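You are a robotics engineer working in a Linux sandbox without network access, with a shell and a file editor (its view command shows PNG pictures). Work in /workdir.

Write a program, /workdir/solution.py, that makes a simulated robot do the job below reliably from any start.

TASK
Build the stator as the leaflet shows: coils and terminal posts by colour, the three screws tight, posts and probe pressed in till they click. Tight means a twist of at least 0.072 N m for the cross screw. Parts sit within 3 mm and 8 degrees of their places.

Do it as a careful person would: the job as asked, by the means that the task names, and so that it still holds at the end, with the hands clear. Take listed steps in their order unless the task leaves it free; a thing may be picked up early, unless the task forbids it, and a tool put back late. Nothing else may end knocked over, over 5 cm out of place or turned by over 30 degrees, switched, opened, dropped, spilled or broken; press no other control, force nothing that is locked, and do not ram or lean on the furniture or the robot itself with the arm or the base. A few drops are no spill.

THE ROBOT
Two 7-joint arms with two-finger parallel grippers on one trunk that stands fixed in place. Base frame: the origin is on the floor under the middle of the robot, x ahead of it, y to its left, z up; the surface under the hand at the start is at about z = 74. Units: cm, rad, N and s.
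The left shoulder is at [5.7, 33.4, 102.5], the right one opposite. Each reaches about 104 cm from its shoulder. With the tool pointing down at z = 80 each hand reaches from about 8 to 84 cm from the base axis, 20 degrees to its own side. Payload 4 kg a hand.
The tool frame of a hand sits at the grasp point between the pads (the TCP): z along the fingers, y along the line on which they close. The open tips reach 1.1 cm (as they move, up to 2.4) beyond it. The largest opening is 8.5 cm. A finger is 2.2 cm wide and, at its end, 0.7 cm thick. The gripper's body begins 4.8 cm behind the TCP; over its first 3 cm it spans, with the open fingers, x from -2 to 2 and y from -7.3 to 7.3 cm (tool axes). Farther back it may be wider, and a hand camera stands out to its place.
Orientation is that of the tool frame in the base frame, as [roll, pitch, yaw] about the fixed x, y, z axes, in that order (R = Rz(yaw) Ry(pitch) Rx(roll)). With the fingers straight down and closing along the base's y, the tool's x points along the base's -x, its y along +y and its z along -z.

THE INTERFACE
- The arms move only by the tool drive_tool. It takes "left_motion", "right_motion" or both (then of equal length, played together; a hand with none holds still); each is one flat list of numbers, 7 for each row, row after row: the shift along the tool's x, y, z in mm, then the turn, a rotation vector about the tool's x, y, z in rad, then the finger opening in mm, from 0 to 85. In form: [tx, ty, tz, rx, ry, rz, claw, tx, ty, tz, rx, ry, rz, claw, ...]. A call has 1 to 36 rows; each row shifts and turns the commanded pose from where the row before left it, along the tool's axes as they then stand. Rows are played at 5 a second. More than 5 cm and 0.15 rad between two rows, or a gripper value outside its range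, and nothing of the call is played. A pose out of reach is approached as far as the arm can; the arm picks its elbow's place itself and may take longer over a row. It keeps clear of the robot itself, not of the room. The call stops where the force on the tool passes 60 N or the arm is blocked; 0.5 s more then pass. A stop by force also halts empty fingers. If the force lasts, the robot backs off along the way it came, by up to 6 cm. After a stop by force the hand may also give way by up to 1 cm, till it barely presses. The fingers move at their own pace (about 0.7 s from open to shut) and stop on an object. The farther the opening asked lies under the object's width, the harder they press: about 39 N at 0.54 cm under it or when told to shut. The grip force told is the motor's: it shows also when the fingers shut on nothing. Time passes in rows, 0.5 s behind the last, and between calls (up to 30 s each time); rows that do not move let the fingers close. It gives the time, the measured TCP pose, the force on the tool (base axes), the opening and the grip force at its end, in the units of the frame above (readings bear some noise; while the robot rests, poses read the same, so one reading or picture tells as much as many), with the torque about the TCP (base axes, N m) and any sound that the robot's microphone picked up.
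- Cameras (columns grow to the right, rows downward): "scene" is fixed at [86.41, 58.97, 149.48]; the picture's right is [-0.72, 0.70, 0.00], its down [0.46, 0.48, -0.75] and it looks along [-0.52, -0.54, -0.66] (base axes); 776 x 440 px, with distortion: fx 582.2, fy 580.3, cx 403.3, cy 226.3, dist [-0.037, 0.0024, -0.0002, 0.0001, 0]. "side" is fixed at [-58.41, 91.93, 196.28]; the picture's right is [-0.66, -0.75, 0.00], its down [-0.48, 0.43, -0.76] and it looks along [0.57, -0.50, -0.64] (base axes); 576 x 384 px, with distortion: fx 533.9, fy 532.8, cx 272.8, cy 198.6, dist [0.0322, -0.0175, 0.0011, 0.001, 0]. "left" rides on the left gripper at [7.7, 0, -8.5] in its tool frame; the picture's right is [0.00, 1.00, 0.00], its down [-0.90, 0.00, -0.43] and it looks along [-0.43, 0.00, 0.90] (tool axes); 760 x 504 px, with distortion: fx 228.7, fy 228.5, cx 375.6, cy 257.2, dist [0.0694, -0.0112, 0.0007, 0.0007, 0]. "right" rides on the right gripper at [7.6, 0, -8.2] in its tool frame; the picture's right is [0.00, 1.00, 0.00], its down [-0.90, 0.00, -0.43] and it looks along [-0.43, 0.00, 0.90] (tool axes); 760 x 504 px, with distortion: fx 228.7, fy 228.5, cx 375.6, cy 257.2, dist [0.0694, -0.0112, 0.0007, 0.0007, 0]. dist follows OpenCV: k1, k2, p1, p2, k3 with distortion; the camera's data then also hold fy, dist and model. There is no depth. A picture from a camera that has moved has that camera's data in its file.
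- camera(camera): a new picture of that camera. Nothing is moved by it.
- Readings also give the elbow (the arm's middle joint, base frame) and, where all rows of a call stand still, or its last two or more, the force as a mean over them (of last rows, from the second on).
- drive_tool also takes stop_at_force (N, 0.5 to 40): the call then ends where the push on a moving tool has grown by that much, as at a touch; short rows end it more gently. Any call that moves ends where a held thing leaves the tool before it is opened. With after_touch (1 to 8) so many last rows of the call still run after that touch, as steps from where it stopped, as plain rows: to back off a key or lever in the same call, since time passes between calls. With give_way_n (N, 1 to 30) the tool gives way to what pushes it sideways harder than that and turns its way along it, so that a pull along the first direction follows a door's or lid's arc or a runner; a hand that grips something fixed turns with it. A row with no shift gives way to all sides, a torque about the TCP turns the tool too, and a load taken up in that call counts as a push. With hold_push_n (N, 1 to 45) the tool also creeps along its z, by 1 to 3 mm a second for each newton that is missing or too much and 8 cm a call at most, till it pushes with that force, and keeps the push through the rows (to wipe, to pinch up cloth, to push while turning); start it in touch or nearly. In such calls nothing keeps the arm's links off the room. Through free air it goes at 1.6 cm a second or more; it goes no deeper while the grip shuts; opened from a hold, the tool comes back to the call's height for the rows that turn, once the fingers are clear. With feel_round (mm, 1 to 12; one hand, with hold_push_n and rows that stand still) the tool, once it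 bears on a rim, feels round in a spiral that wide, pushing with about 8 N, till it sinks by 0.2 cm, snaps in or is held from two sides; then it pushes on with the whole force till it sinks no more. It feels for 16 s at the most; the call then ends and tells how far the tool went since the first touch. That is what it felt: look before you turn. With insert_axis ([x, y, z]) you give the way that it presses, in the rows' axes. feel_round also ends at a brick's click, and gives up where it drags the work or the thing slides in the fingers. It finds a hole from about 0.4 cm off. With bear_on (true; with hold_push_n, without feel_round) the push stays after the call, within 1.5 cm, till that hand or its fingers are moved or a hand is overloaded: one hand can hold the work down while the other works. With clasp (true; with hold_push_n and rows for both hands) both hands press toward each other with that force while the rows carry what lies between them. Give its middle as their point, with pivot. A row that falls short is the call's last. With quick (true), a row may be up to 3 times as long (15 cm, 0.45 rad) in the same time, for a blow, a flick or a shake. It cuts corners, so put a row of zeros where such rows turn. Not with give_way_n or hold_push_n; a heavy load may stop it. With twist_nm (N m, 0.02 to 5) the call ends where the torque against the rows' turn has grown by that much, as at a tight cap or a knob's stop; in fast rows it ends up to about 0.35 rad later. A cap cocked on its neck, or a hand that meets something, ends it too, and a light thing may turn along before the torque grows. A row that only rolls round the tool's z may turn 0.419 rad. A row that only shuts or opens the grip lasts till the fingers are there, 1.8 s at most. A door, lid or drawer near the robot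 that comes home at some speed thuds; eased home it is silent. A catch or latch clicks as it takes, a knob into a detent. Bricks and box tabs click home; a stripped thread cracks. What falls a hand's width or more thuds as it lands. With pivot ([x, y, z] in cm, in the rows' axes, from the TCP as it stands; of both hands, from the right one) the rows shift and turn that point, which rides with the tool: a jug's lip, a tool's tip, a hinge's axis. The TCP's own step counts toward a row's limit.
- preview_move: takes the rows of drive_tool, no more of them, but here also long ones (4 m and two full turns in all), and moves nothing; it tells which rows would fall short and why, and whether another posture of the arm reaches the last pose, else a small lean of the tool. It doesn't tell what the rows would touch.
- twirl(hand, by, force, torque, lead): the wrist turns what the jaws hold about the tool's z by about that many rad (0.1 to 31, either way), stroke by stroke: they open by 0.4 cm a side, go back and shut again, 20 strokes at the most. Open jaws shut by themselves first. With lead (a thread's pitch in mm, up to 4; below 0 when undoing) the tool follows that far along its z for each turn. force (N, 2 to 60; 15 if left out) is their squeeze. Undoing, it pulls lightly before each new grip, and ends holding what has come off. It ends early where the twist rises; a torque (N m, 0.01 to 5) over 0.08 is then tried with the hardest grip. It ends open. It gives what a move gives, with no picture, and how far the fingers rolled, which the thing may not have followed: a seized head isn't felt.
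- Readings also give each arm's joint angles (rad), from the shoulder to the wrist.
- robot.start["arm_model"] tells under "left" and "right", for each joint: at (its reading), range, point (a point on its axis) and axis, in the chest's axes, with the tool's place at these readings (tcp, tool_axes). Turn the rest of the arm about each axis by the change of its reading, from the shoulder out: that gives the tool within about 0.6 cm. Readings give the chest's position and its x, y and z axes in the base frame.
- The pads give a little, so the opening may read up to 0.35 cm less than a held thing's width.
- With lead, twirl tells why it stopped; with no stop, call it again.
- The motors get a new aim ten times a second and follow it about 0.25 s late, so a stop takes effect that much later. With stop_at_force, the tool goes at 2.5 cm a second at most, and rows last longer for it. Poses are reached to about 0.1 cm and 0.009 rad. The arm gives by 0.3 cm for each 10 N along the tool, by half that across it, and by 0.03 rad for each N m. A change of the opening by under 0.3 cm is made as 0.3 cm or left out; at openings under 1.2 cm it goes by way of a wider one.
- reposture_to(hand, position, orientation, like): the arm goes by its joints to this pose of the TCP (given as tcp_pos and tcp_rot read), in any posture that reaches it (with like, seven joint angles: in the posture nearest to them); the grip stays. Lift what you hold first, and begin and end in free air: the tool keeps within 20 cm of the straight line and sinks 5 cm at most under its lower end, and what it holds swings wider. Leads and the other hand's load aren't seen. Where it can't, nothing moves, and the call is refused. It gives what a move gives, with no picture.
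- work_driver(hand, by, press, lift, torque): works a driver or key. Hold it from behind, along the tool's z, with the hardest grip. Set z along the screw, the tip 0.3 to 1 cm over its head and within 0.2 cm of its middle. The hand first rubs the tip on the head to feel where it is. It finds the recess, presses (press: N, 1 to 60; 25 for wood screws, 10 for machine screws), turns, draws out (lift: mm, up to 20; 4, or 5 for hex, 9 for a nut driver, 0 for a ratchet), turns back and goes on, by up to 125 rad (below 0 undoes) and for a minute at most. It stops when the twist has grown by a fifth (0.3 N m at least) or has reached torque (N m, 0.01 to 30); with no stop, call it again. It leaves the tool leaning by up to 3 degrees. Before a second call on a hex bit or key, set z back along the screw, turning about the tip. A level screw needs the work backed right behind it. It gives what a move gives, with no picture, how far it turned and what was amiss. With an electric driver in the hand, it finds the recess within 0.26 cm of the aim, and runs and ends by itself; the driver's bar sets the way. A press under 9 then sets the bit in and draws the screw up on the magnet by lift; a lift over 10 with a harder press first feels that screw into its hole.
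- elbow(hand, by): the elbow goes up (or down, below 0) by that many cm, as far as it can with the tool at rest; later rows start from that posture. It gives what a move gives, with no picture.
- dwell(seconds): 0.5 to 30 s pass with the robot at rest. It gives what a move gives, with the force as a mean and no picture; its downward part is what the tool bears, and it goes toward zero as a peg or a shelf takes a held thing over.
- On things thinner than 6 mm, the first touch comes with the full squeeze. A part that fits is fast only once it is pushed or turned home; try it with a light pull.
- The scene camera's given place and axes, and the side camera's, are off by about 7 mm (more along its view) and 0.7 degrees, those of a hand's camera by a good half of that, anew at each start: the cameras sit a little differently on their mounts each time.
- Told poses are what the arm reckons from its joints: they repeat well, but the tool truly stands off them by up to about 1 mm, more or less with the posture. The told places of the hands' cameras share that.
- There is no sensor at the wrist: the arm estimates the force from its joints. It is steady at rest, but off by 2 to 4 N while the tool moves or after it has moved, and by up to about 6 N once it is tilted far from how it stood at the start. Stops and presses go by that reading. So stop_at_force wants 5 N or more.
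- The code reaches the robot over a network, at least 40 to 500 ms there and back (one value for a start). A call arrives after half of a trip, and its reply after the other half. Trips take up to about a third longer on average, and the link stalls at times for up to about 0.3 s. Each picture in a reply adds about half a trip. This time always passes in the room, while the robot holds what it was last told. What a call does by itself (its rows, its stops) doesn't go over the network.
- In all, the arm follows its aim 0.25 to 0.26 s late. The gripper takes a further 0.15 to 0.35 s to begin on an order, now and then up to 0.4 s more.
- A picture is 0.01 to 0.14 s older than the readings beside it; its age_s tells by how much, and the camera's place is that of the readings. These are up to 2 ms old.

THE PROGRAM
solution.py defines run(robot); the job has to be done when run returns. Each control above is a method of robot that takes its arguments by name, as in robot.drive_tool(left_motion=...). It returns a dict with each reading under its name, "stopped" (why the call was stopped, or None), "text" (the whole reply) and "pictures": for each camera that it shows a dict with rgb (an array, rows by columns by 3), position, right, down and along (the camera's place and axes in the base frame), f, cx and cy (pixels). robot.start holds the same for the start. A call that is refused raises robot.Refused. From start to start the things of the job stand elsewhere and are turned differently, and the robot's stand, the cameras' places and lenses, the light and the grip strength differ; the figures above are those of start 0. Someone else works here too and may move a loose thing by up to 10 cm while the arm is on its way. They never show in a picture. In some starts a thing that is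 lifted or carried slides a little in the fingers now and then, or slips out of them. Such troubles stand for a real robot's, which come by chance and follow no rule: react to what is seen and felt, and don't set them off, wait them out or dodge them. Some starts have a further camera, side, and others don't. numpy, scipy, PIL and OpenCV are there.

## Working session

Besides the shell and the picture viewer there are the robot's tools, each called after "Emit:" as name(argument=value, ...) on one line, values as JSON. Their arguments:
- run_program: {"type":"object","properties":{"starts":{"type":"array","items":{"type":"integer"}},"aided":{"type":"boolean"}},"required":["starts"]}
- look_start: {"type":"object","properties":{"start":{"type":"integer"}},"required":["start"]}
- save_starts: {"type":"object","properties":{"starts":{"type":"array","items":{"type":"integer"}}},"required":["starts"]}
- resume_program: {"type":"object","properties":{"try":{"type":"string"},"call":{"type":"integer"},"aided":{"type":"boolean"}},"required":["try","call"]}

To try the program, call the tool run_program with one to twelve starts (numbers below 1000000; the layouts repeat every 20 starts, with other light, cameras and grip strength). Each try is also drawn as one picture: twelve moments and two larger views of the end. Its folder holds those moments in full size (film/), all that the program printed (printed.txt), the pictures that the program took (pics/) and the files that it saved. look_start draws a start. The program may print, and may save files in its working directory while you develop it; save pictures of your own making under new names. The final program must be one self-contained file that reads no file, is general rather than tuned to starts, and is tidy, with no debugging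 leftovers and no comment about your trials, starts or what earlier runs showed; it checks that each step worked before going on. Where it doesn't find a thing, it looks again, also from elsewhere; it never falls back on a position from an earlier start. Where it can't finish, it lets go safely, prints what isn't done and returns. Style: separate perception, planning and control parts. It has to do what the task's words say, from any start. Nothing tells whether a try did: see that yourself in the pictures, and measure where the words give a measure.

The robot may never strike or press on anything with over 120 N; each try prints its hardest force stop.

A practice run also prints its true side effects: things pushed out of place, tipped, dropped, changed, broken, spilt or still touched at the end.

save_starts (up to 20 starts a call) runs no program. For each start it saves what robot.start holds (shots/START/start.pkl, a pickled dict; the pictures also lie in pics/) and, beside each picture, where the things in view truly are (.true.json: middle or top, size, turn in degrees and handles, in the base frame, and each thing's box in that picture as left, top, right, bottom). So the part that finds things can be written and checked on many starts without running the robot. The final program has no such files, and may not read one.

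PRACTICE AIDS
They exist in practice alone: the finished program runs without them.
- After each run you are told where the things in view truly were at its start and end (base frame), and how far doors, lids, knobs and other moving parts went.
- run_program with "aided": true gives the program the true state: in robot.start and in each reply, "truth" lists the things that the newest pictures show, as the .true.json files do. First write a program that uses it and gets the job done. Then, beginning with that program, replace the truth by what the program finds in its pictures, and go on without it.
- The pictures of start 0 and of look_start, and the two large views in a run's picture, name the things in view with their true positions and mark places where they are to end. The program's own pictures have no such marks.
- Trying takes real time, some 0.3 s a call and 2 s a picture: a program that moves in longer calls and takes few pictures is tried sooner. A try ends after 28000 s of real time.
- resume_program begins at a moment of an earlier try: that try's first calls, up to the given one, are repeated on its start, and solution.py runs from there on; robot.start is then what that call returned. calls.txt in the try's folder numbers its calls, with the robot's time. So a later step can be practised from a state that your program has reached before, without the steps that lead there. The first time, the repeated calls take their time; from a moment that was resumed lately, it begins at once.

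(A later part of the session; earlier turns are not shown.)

View /workdir/tmp/a.png

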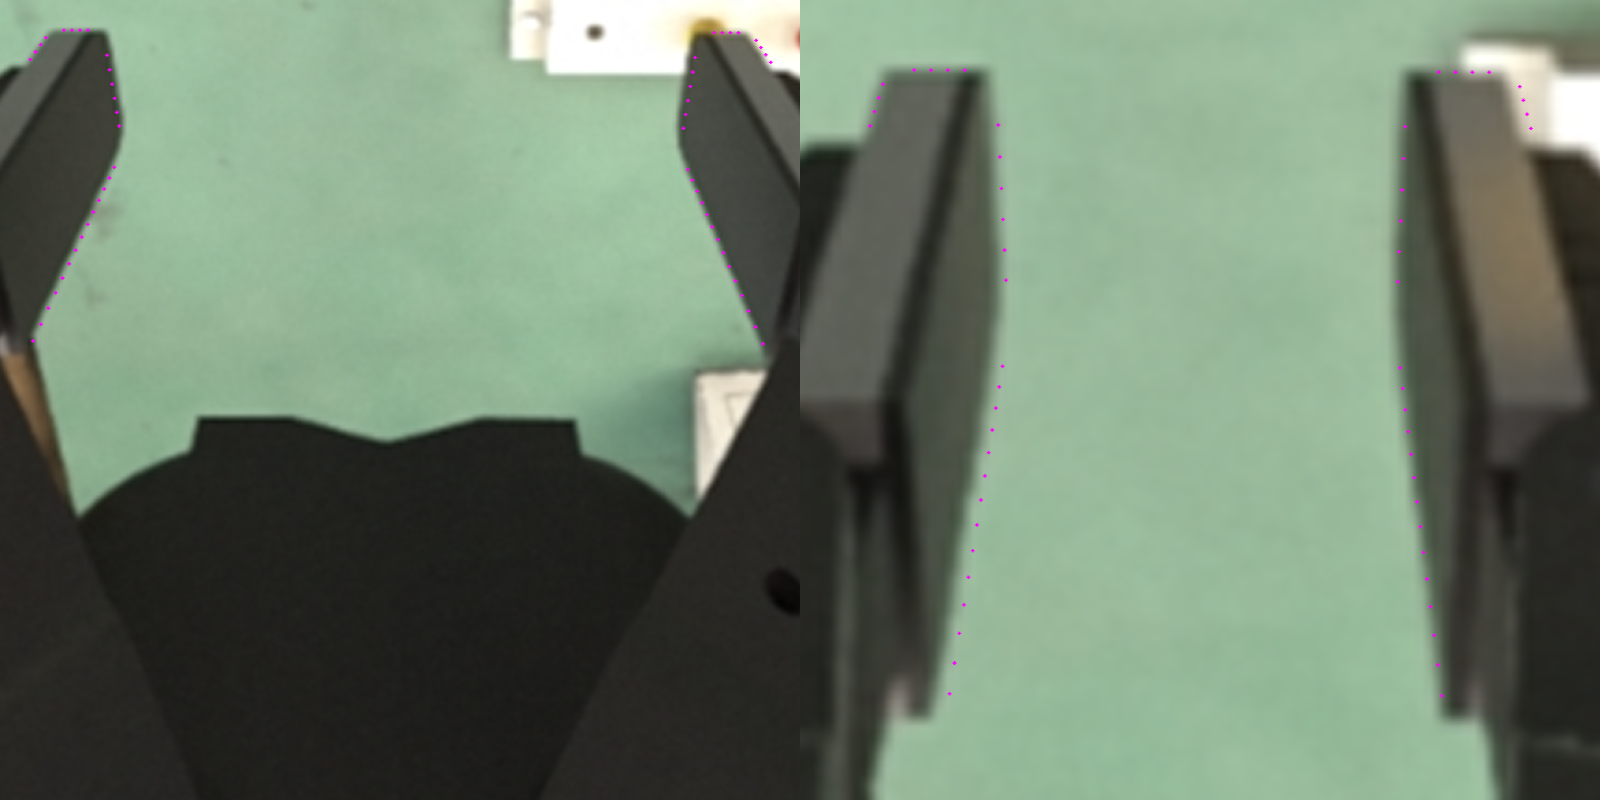

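```bash
cd /workdir; ls -la . dev runs tmp 2>/dev/null | head -100; grep -rl HOUSING_PATTERN /tmp/bash_jobs.* 2>/dev/null | head
```

```text
.:
total 40
drwxr-xr-x  8 agent agent 4096 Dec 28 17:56 .
drwxr-xr-x 22 root  root  4096 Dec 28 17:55 ..
drwxr-xr-x  2 agent agent 4096 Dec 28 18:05 dev
drwxr-xr-x  2 agent agent 4096 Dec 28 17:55 pics
drwxr-xr-x  6 agent agent 4096 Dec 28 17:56 runs
drwxr-xr-x 22 agent agent 4096 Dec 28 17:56 shots
-rw-r--r--  1 agent agent 3176 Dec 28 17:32 solution.py
drwxr-xr-x  3 agent agent 4096 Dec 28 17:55 start0
drwxr-xr-x  2 agent agent 4096 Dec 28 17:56 tmp

dev:
total 52
drwxr-xr-x 2 agent agent 4096 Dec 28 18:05 .
drwxr-xr-x 8 agent agent 4096 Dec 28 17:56 ..
-rw-r--r-- 1 agent agent 2066 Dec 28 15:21 base0.py
-rw-r--r-- 1 agent agent  580 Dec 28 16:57 cam0.py
-rw-r--r-- 1 agent agent 1994 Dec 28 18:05 lib.py
-rw-r--r-- 1 agent agent 6254 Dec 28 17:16 meas.py
-rw-r--r-- 1 agent agent 1259 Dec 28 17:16 meas2.py
-rw-r--r-- 1 agent agent  739 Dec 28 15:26 mont.py
-rw-r--r-- 1 agent agent  712 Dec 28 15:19 summ.py
-rw-r--r-- 1 agent agent 1471 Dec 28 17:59 t1.py
-rw-r--r-- 1 agent agent 1494 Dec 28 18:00 t2.py
-rw-r--r-- 1 agent agent 1091 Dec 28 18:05 t3.py

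runs:
total 24
drwxr-xr-x 6 agent agent 4096 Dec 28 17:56 .
drwxr-xr-x 8 agent agent 4096 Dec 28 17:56 ..
drwxr-xr-x 2 agent agent 4096 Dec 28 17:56 004_start0
drwxr-xr-x 2 agent agent 4096 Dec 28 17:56 005_start0
drwxr-xr-x 2 agent agent 4096 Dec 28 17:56 006_start0
drwxr-xr-x 2 agent agent 4096 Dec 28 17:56 007_start0

tmp:
total 6884
drwxr-xr-x 2 agent agent    4096 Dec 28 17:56 .
drwxr-xr-x 8 agent agent    4096 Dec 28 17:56 ..
-rw-r--r-- 1 agent agent    1464 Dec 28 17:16 P.pkl
-rw-r--r-- 1 agent agent  614941 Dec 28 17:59 a.png
-rw-r--r-- 1 agent agent  708306 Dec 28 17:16 b.png
-rw-r--r-- 1 agent agent 2756021 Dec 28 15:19 scenes0.png
-rw-r--r-- 1 agent agent 2949663 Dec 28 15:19 scenes1.png
```

```bash
cd /workdir; cat dev/lib.py dev/t3.py dev/base0.py dev/mont.py
```

```text
import glob,pickle,json,sys,time
sys.path.insert(0,'/workdir/dev')
for _f in sorted(glob.glob('/workdir/src/*.py')): exec(compile(open(_f).read(),_f,'exec'),globals())
from PIL import Image
from mont import mont
np.set_printoptions(precision=3,suppress=True,linewidth=170)
def ld(f): return pickle.load(open(f,'rb'))
def start_view(s,n):
    st=ld(f'/workdir/shots/{s}/start.pkl')
    tool=frame(Rotation.from_euler('xyz',st[n+'_tcp_rot']).as_matrix(),st[n+'_tcp_pos'])
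    return View(st['pictures'][n],tool,st[n+'_finger_gap'],Mount())
def start_truth(s):
    seen={}
    for f in sorted(glob.glob(f'/workdir/shots/{s}/pics/*.true.json')):
        for t in json.load(open(f))['things']: seen[(t['name'],tuple(t['centre']))]=t
    return list(seen.values())
def old_view(f,mount):
    d=ld(f); return View(d['pic'],frame(d['R'],d['p']),d['gap'],mount)
def overlay(view,points,size=500,pad=10,window=None,colours=None,r=1.2):
    """points: list of arrays of world points"""
    uvs=[view.project(p) for p in points]
    if window is None:
        al=np.concatenate(uvs); lo=al.min(0)-pad;hi=al.max(0)+pad
    else: lo,hi=np.array(window[:2],float),np.array(window[2:],float)
    s=size/max(hi-lo); wh=np.ceil((hi-lo)*s).astype(int) if window is not None else (size,size)
    if window is None: lo=(lo+hi)/2-size/s/2
    im=cv2.warpAffine(np.clip(view.image,0,255).astype(np.uint8),np.array([[s,0,-lo[0]*s],[0,s,-lo[1]*s]]),tuple(map(int,wh)),flags=cv2.INTER_CUBIC)
    cols=colours or [(255,0,255),(0,255,255),(255,128,0),(0,0,0),(255,255,255),(255,0,0),(0,0,255)]
    for k,uv in enumerate(uvs):
        for p in (uv-lo)*s:
            if np.abs(p).max()<5000: cv2.circle(im,(int(p[0]*16),int(p[1]*16)),int(r*16),cols[k%len(cols)],-1,cv2.LINE_AA,4)
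    return Image.fromarray(im)
def outline_points(view,outline,pose):
    e=outline(apply(inverse(pose),view.eye));p=apply(pose,e.points);return p[view.sees(p)]
def pattern_points(pattern,pose): return [apply(pose,p) for _,p in pattern.marks]
from lib import *
ims=[]
every=lambda p:np.ones(len(p),bool)
for s in range(20):
    T=start_truth(s);out=[]
    for n in ('right','left'):
        v=start_view(s,n);t=time.time();f=calibrate_roughly(v)
        out.append(f'{n[0]} {v.mount.error[:3]} {f:.2f}')
        H=search(v,HOUSING_PATTERN,74,every,1)
        th=[t for t in T if t['name']=='stator housing'][0]
        if H: out.append(f'H {H[0][0]:.2f} {distance(H[0][1][:2,3],th["centre"]):.1f} {np.degrees(wrap(yaw_of(H[0][1])-np.radians(th["yaw"]))):.0f}')
        if n=='right':
            pts=[]
            for nm,pat in (('G',RING_PATTERN),('K',RACK_PATTERN),('D',DRIVER_PATTERN),('L',leaflet_pattern())):
                F=search(v,pat,74,every,1)
                if F: out.append(f'{nm} {F[0][0]:.2f}'+(f' {F[0][1][:2,3].round(1)} {np.degrees(yaw_of(F[0][1])):.0f}' if nm in 'KL' else ''));pts+=pattern_points(pat,F[0][1])
            if s in (0,9): 
                v.image[~v.clear]+=np.float32([60,0,0]);ims.append(overlay(v,pts,900,window=(0,0,760,504)))
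    print(s,' | '.join(out),flush=True)
mont(ims,2,'tmp/a.png')
import numpy as np, pickle, time
from scipy.spatial.transform import Rotation as Rot

DOWN = np.array([[-1.,0,0],[0,1,0],[0,0,-1]])
def Rz(a): return Rot.from_euler('z',a).as_matrix()
def Ry(a): return Rot.from_euler('y',a).as_matrix()
def Rx(a): return Rot.from_euler('x',a).as_matrix()
rad=np.radians
class Arm:
    def __init__(s, robot, name):
        s.r=robot; s.n=name; s.upd(robot.start); s.claw=min(85,s.gap*10)
    def upd(s, rep):
        s.rep=rep
        s.p=np.array(rep[s.n+'_tcp_pos']); s.R=Rot.from_euler('xyz',rep[s.n+'_tcp_rot']).as_matrix()
        s.gap=rep[s.n+'_finger_gap']; s.q=np.array(rep[s.n+'_joint angles']); s.F=np.array(rep[s.n+'_ft_force'])
    def rows(s,p,R,claw=None,step=4.0,astep=0.14,p0=None,R0=None):
        p0=s.p if p0 is None else p0; R0=s.R if R0 is None else R0
        claw=s.claw if claw is None else claw
        p=np.array(p,float)
        rv=Rot.from_matrix(R0.T@R).as_rotvec()
        n=max(1,int(np.ceil(max(np.linalg.norm(p-p0)/step,np.linalg.norm(rv)/astep))))
        out=[];Rc=R0
        for i in range(n):
            out.append(list(Rc.T@(p-p0)*10/n)+list(rv/n)+[claw])
            Rc=Rc@Rot.from_rotvec(rv/n).as_matrix()
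        return out
    def drive(s,rows,**kw):
        for i in range(0,len(rows),36):
            rep=s.r.drive_tool(**{s.n+'_motion':[float(v) for r in rows[i:i+36] for v in r]},**kw)
            s.upd(rep); s.claw=rows[i:i+36][-1][6]
            if rep['stopped']: print('STOP',rep['stopped']); break
        return rep
    def go(s,p,R=None,claw=None,step=4.0,astep=0.14,**kw):
        R=s.R if R is None else R
        rep=s.drive(s.rows(p,R,claw,step,astep),**kw)
        print(s.n,'go',np.round(p,2),'err',np.round(s.p-p,2),np.round(Rot.from_matrix(R.T@s.R).as_rotvec(),3),'q',s.q,'t',rep['clock'])
        return rep
    def pic(s,name=None):
        rep=s.r.camera(camera=s.n)
        p=rep['pictures'][s.n]
        if name: pickle.dump(dict(pic=p,p=s.p,R=s.R,truth=rep.get('truth'),gap=s.gap),open(name+'.pkl','wb'))
        return p
def things(rep):
    return rep['truth']
import sys,pickle,numpy as np
from PIL import Image
def load(f):
    if f.endswith('.pkl'): return Image.fromarray(pickle.load(open(f,'rb'))['pic']['rgb'])
    return Image.open(f).convert('RGB')
def mont(ims,cols,out,scale=1,rot=0):
    ims=[i.rotate(rot) for i in ims]
    ims=[i.resize((int(i.width*scale),int(i.height*scale)),Image.LANCZOS) for i in ims]
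    w=max(i.width for i in ims);h=max(i.height for i in ims)
    W=Image.new('RGB',(w*cols,h*((len(ims)+cols-1)//cols)))
    for k,i in enumerate(ims): W.paste(i,((k%cols)*w,(k//cols)*h))
    W.save(out)
if __name__=='__main__':
    out,cols,scale,rot=sys.argv[1],int(sys.argv[2]),float(sys.argv[3]),float(sys.argv[4])
    mont([load(f) for f in sys.argv[5:]],cols,out,scale,rot)
```

```bash
cd /workdir; mkdir -p src; touch src/.keep; cat dev/meas.py dev/meas2.py dev/t1.py dev/t2.py dev/cam0.py dev/summ.py; ls runs/006_start0 runs/004_start0 runs/005_start0 runs/007_start0; ls shots/0 shots/0/pics
```

```text
import sys; sys.path.insert(0,'dev')
from cam0 import *
from PIL import Image
rad=np.radians
def Rz(a): return Rot.from_euler('z',a).as_matrix()
def campos(pic,dp):
    A=np.array([pic['right'],pic['down'],pic['along']]).T
    return pic['position']+A@dp
def arc(c,r,n,a0=0,a1=360):
    a=rad(a0+(np.arange(n)+.5)/n*(a1-a0))
    return np.array(c)+r*np.c_[np.cos(a),np.sin(a),0*a], np.c_[-np.sin(a),np.cos(a),0*a]
def line(a,b,n):
    a=np.array(a,float);b=np.array(b,float);t=((np.arange(n)+.5)/n)[:,None]
    return a+t*(b-a), np.tile((b-a)/np.linalg.norm(b-a),(n,1))
def pol(r,a,z): return np.array([r*np.cos(rad(a)),r*np.sin(rad(a)),z])
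def cat(L): return np.vstack([l[0] for l in L]),np.vstack([l[1] for l in L])
def edges(img,uv,n,reach):
    s=np.arange(-reach-1,reach+1.01,.5)
    g=(uv[:,None]+s[None,:,None]*n[:,None]).astype(np.float32)
    pr=cv2.remap(img,g[...,0],g[...,1],cv2.INTER_CUBIC)
    d=np.linalg.norm(pr[:,2:]-pr[:,:-2],axis=2); ss=s[1:-1]
    pk=(d[:,1:-1]>=d[:,:-2])&(d[:,1:-1]>=d[:,2:])
    k=np.argmax(d[:,1:-1]*pk*np.exp(-.5*(ss[1:-1]/reach)**2),1)+1;i=np.arange(len(k))
    a,b,c=d[i,k-1],d[i,k],d[i,k+1]
    return ss[k]+.5*np.clip(.5*(a-c)/np.minimum(a-2*b+c,-1e-6),-1,1), b*pk[i,k-1]
def run(P,free,obs,reaches,verbose=True):
    """obs: list of (data, modelfn(P,data)->pts,tan)"""
    def pr(P,d,m,tan=False):
        X,T=m(P,d); dp=np.array([P['cx'],P['cy'],P['cz']]);dr=np.array([P['rx'],P['ry'],P['rz']])/10
        pic=dict(d['pic']); pic['f']=pic['f']*(1+P.get('fs',0)/10);pic['fy']=pic['fy']*(1+P.get('fs',0)/10);pic['cx']=pic['cx']+P.get('pu',0)*10;pic['cy']=pic['cy']+P.get('pv',0)*10
        pic['dist']=pic['dist']+np.array([P.get('k1',0)/10,0,0,0,0])
        uv=proj(pic,X,dp,dr)
        if not tan: return uv
        t=proj(pic,X+.01*T,dp,dr)-uv;t/=np.linalg.norm(t,axis=1)[:,None]
        return uv,np.c_[t[:,1],-t[:,0]]
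    for reach in reaches:
        J=[];r=[];w=[]
        for d,m in obs:
            if 'img' not in d: d['img']=cv2.GaussianBlur(d['pic']['rgb'].astype(np.float32),(0,0),.5)
            uv,n=pr(P,d,m,True); off,st=edges(d['img'],uv,n,reach)
            J.append(np.array([((pr({**P,k:P[k]+1e-3},d,m)-uv)*n).sum(1)/1e-3 for k in free]).T);r.append(off);w.append(np.clip((st-6)/25,0,1))
        J=np.vstack(J);r=np.concatenate(r);w=np.concatenate(w);x=np.zeros(len(free))
        for _ in range(8):
            W=w/(1+((r-J@x)/(.2*reach))**2)
            H=J.T@(J*W[:,None])+np.eye(len(free))*1
            x=np.linalg.solve(H,J.T@(W*r))
        for k,v in zip(free,x): P[k]+=v
    if verbose:
        print('med res',np.median(np.abs((r-J@x)[w>.5])),'n',(w>.5).sum(),len(w))
        print({k:round(float(P[k]),3) for k in free})
    return pr
def draw(pr,P,obs,out,cols=3,size=560):
    from mont import mont
    ims=[]
    for d,m in obs:
        uv=pr(P,d,m);lo=uv.min(0)-8;hi=uv.max(0)+8;s=size/max(hi-lo)
        M=np.array([[s,0,-lo[0]*s],[0,s,-lo[1]*s]])
        im=cv2.warpAffine(d['pic']['rgb'],M,(size,size),flags=cv2.INTER_CUBIC)
        for p in (uv-lo)*s: cv2.circle(im,(int(p[0]*16),int(p[1]*16)),18,(255,0,255),-1,cv2.LINE_AA,4)
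        ims.append(Image.fromarray(im))
    mont(ims,cols,out)
def place(L,x,y,z,yaw):
    X,T=cat(L);R=Rz(rad(yaw));return X@R.T+[x,y,z],T@R.T
def housing(P,d):
    L=[arc([0,0,P['rimz']],P['rimo'],60),arc([0,0,P['rimz']],P['rimi'],60),arc([0,0,P['bz']],P['br'],30)]
    for a in (P['a1']*10,P['a2']*10,270): L+=[arc(pol(P['pr'],a,P['pz']),P['po'],20),arc(pol(P['pr'],a,P['pz']),P['pi'],10)]
    L+=[arc(pol(P['qr'],0,P['qz']),P['qo'],20),arc(pol(P['qr'],0,P['qz']),P['qi'],10)]
    for a in range(0,360,60):
        for s in (-1,1): L.append(line(pol(P['rimi'],a+s*P['ma']*10,P['rimz']),pol(P['rimo'],a+s*P['ma']*10,P['rimz']),3))
    h=P['half']
    for a in range(0,360,90):
        X,T=line([h,-5.5,P['basez']],[h,5.5,P['basez']],12); L.append((X@Rz(rad(a)).T,T@Rz(rad(a)).T))
    return place(L,P['hx'],P['hy'],74,P['hyaw']*10)
def ring(P,d):
    z=P['t'];L=[arc([0,0,z],P['ri'],50)]
    for a,e in ((30,P['a1']*10),(150,P['a2']*10),(270,270)): L+=[arc([0,0,z],P['ro'],8,a+18,a+44),arc([0,0,z],P['ro'],8,a+76,a+102),arc(pol(P['er'],e,z),P['eo'],12,e-85,e+85),arc(pol(P['er'],e,z),P['ei'],10),arc(pol(P['sr'],a+60,P['sz']),P['so'],20),arc(pol(P['sr'],a+60,P['sz']),P['si'],10)]
    for a in range(0,360,60): L+=[arc(pol(P['yr'],a,P['yz']),P['yo'],16),arc(pol(P['yr'],a,P['yz']),P['yi'],10)]
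    return place(L,P['gx'],P['gy'],74,P['gyaw']*10)
def coil(P,d):
    L=[]
    for k in 'os':
        ri,ro,a,z=P[k+'_i'],P[k+'_o'],P[k+'_a']*10,P[k+'_z']
        L+=[arc([0,0,z],ri,14,-a,a),arc([0,0,z],ro,14,-a,a)]+[line(pol(ri,s*a,z),pol(ro,s*a,z),4) for s in (-1,1)]
    return place(L,P['kx'],P['ky'],74,P['kyaw']*10)
if __name__=='__main__':
    R='runs/006_start0/'
    H=[(ld(R+f'h{k}.pkl'),housing) for k in range(7)]+[(ld('runs/004_start0/h0.pkl'),housing)]
    G=[(ld(R+f'r{k}.pkl'),ring) for k in range(5)]+[(ld('runs/004_start0/r0.pkl'),ring)]
    from scipy.optimize import least_squares
    # hand-picked points (montage coords) for a first guess
    def mp(k,u,v): return [(u-600*(k%3))/1.5+180,(v-600*(k//3))/1.5]
    pts={'boss':[(0,292,221),(1,892,370),(2,1494,334),(3,292,968)],'p270':[(0,105,117),(1,750,346),(2,1481,189),(3,257,1110)],'p150':[(0,477,106),(1,1028,342),(3,186,892)],'p30':[(0,312,386),(1,908,514),(2,1385,443),(3,436,964)],'q':[(0,228,368),(1,837,493),(2,1347,363)],
     'blue1':[(0,169,231),(1,790,389),(2,1427,248)],'blue2':[(0,420,213),(1,993,378),(2,1548,420),(3,265,878)],
     'sy':[(4,778,791),(5,1398,970)],'sr':[(4,1013,824),(5,1587,992)],'sb':[(4,875,991),(5,1477,1105)],'e':[(4,913,656),(5,1506,877)],'y':[(4,836,746),(5,1446,932)]}
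    D=[H[0][0],H[1][0],H[2][0],H[5][0],G[0][0],G[1][0]]
    def f(x):
        return np.concatenate([proj(D[k]['pic'],x[6+3*i:9+3*i],x[:3],x[3:6])[0]-mp(k,u,v) for i,n in enumerate(pts) for k,u,v in pts[n]]+[x[:3]/.5,x[3:6]/.01,[(x[11]-80.5)*20]])
    x=least_squares(f,np.r_[np.zeros(6),np.tile([41,1,78],7),np.tile([32,-24,75],5)]).x
    print(x[:6].round(3)); 
    for i,n in enumerate(pts): print(n,x[6+3*i:9+3*i].round(2), np.linalg.norm(x[6+3*i:8+3*i]-(x[6:8] if i<7 else x[27:36].reshape(3,3).mean(0)[:2])).round(2))
    print(x[27:36].reshape(3,3).mean(0))
from meas import *
R='runs/006_start0/'
H=[(ld(R+f'h{k}.pkl'),housing) for k in range(7)]+[(ld('runs/004_start0/h0.pkl'),housing)]
G=[(ld(R+f'r{k}.pkl'),ring) for k in range(5)]+[(ld('runs/004_start0/r0.pkl'),ring)]
C=[(ld(R+f'c{k}.pkl'),coil) for k in (0,1,2,3,5,6)]
P=dict(cx=.19,cy=.42,cz=-1.13,rx=0,ry=-.03,rz=-.04,hx=41.1,hy=1.3,hyaw=-2.6,rimz=4,rimo=5.2,rimi=4.75,bz=2.35,br=1.9,pr=6.05,pz=6.5,po=.7,pi=.25,qr=6.35,qz=5.4,qo=.75,qi=.3,ma=1.1,half=7.3,basez=1.0,
 gx=32.93,gy=-24.7,gyaw=-9.7,t=.8,ri=3.2,ro=5.0,er=6.05,eo=.7,ei=.27,sr=4.38,sz=1.85,so=.75,si=.27,yr=4.3,yz=.82,yo=.5,yi=.25,
 kx=39.2,ky=20.9,kyaw=-.7,o_i=4.0,o_o=4.7,o_a=2.6,o_z=5.3,s_i=2.1,s_o=2.4,s_a=2.2,s_z=5.3,a1=3.5,a2=14.5,fs=0,pu=0,pv=0,k1=0)
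cam='cx cy cz rx ry rz hx hy hyaw gx gy gyaw'.split()
run(P,cam,H+G,[6,4,3])
geo='rimz rimo rimi bz br pr a1 a2 po pi qr qz qo qi ma half basez t ri ro er eo ei sr sz so si yr yz yo yi'.split()
pr=run(P,cam+geo,H+G,[4,3,2,2,1.5,1.5])
draw(pr,P,[H[0],H[2],H[5],G[0],G[2],G[4]],'tmp/a.png')
P2=dict(P);run(P2,cam+geo+['fs','pu','pv','k1'],H+G,[1.5,1.5])
run(P,['kx','ky','kyaw'],C,[6,4,3])
run(P,'kx ky kyaw o_i o_o o_a o_z s_i s_o s_a s_z'.split(),C,[3,2,2,1.5,1.5])
draw(pr,P,C,'tmp/b.png',size=400)
pickle.dump(P,open('tmp/P.pkl','wb'))
from meas import *
import glob
for f in sorted(glob.glob('runs/006_start0/*.pkl'))[::3]:
    d=ld(f);p=d['pic'];A=np.array([p['right'],p['down'],p['along']]).T
    print(f[-8:],(d['R'].T@(p['position']-d['p'])).round(3),Rot.from_matrix(d['R'].T@A).as_rotvec().round(4),d['gap'])
for s in range(4):
    st=ld(f'shots/{s}/start.pkl')
    for n in ('left','right'):
        p=st['pictures'][n];R=Rot.from_euler('xyz',st[n+'_tcp_rot']).as_matrix();A=np.array([p['right'],p['down'],p['along']]).T
        print(s,n,(R.T@(p['position']-st[n+'_tcp_pos'])).round(3),Rot.from_matrix(R.T@A).as_rotvec().round(4),p['cx'],p['dist'])
P=ld('tmp/P.pkl')
def pads(P,d):
    s=d['gap']/2+P['ds'];tip=P['tip']+P['k']*(np.sqrt(5.715**2-(d['gap']/2-P['o'])**2)-np.sqrt(5.715**2-P['o']**2));w=P['w'];L=[]
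    for g in (-1,1):
        L+=[line([w,g*(s+.15),tip],[w,g*(s+.6),tip],4),line([w,g*(s+P['th']),tip-.1],[w,g*(s+P['th']),tip-.8],4)]
        if d['gap']>1: L+=[line([w-.3,g*s,tip],[-w+.3,g*s,tip],6),line([-w,g*s,tip-.3],[-w,g*s,tip-3.4],14)]
    X,T=cat(L);return X@d['R'].T+d['p'],T@d['R'].T
O=[(ld(f'runs/006_start0/g{g}.pkl'),pads) for g in (85,60,40,28,20,14)]
P.update(ds=0,tip=2.2,k=1,o=.52,w=1.1,th=.7)
run(P,['tip','th'],O,[4,3,2]);pr=run(P,['tip','th','ds','k','w'],O,[2,1.5,1.5])
draw(pr,P,[O[0],O[3]],'tmp/a.png',2,800)
P.update(tip=2.4,w=1.1,ds=0,k=1,cy=.3,cz=-1)
pr=run(P,['cx','cy','cz','th'],O,[3,2,1.5,1.5])
pr=run(P,['cx','cy','cz','th','ds','k','o','w'],O,[1.5,1.5])
from meas import *
R='runs/006_start0/'
for mode in (0,1,.5):
    H=[(ld(R+f'h{k}.pkl'),housing) for k in range(7)]
    G=[(ld(R+f'r{k}.pkl'),ring) for k in range(5)]
    for d,_ in H+G:
        p=d['pic'];A0=np.array([p['right'],p['down'],p['along']]).T
        A=d['R']@Rot.from_rotvec([-.3497,-.3492,1.5425]).as_matrix()*mode+(1-mode)*A0
        p['position']=(d['p']+d['R']@[7.575,0,-8.31])*mode+(1-mode)*p['position'];p['right'],p['down'],p['along']=A.T
    P=ld('tmp/P.pkl')
    run(P,'cx cy rx ry rz hx hy hyaw gx gy gyaw cz'.split(),H+G,[2,1.5,1.5])
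    for d in H[:7]:
        Q=dict(P);run(Q,'cx cy cz rx ry rz'.split(),[d],[1.5,1.5],mode==0 and d is H[0]); 
        if mode==0: print(np.round([Q[k]-P[k] for k in 'cx cy cz rx ry rz'.split()],3))
def pads(P,d):
    s=d['gap']/2+P['ds'];dz=P['k']*(np.sqrt(5.715**2-(d['gap']/2-P['o'])**2)-np.sqrt(5.715**2-P['o']**2));tip=P['tip']+dz;w=1.1;L=[]
    for g in (-1,1):
        L+=[line([w,g*(s+.15),tip],[w,g*(s+.6),tip],4),line([w,g*(s+P['th']),tip-.2],[w,g*(s+P['th']),tip-.8],4)]
        if d['gap']>1: L+=[line([w-.4,g*s,P['tip2']+dz],[-w+.4,g*s,P['tip2']+dz],6),line([-P['w'],g*s,tip-.4],[-P['w'],g*s,tip-3.3],14)]
    X,T=cat(L);return (X+[0,P['dy'],0])@d['R'].T+d['p'],T@d['R'].T
O=[(ld(f'runs/006_start0/g{g}.pkl'),pads) for g in (85,60,40,28,20,14)]
P=ld('tmp/P.pkl');P.update(ds=0,tip=2.2,tip2=2.2,k=1,o=.52,w=1.1,th=.7,dy=0)
run(P,['tip','th','dy'],O,[4,3,2]);pr=run(P,['tip','tip2','th','ds','k','o','w','dy'],O,[2,1.5,1.5])
import numpy as np, pickle, cv2
from scipy.spatial.transform import Rotation as Rot
def ld(f): return pickle.load(open(f,'rb'))
def proj(pic,P,dp=np.zeros(3),dr=np.zeros(3)):
    A=np.array([pic['right'],pic['down'],pic['along']]).T
    u,_,v=np.linalg.svd(A);A=u@v
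    c=pic['position']+A@dp; A=A@Rot.from_rotvec(dr).as_matrix()
    Q=(np.atleast_2d(P)-c)@A
    x=Q[:,0]/Q[:,2];y=Q[:,1]/Q[:,2];r2=x*x+y*y;k1,k2,p1,p2,k3=pic['dist']
    g=1+k1*r2+k2*r2**2+k3*r2**3
    return np.c_[pic['f']*(x*g+2*p1*x*y+p2*(r2+2*x*x))+pic['cx'],pic['fy']*(y*g+p1*(r2+2*y*y)+2*p2*x*y)+pic['cy']]
import json,glob,pickle
for s in range(20):
    seen={}
    for f in sorted(glob.glob(f'shots/{s}/pics/*.true.json')):
        for t in json.load(open(f))['things']:
            seen[(t['name'],tuple(t['centre']))]=t
    st=pickle.load(open(f'shots/{s}/start.pkl','rb'))
    print('== start',s,st['left_tcp_pos'],st['right_tcp_pos'],st['chest position'],list(st['pictures']), st['pictures']['left']['f'], st['pictures']['left']['rgb'].shape)
    print('  '+' | '.join(f"{k[0].replace('stator ','').replace('terminal ','').replace('temperature ','').replace('connection ','').replace('cross ','')} {t['centre'][0]},{t['centre'][1]},{t['centre'][2]} y{t['yaw']:.0f} t{t['tilt']}" for k,t in sorted(seen.items())))
runs/004_start0:
a0.pkl
a1.pkl
a2.pkl
a3.pkl
a4.pkl
calls.txt
film.png
h0.pkl
k0.pkl
printed.txt
r0.pkl
solution.py

runs/005_start0:
a0.pkl
a1.pkl
a2.pkl
a3.pkl
a4.pkl
a5.pkl
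a6.pkl
a7.pkl
calls.txt
film.png
printed.txt
solution.py

runs/006_start0:
c0.pkl
c1.pkl
c2.pkl
c3.pkl
c4.pkl
c5.pkl
c6.pkl
calls.txt
film.png
g0.pkl
g14.pkl
g20.pkl
g28.pkl
g40.pkl
g60.pkl
g85.pkl
g9.pkl
h0.pkl
h1.pkl
h2.pkl
h3.pkl
h4.pkl
h5.pkl
h6.pkl
k0.pkl
k1.pkl
k2.pkl
k3.pkl
p0.pkl
p1.pkl
p2.pkl
p3.pkl
printed.txt
r0.pkl
r1.pkl
r2.pkl
r3.pkl
r4.pkl
s0.pkl
s1.pkl
s2.pkl
solution.py

runs/007_start0:
calls.txt
film.png
printed.txt
solution.py
shots/0:
pics
start.pkl

shots/0/pics:
000_left.json
000_left.png
000_left.true.json
000_right.json
000_right.png
000_right.true.json
000_scene.json
000_scene.png
000_scene.true.json
000_side.json
000_side.png
000_side.true.json
```

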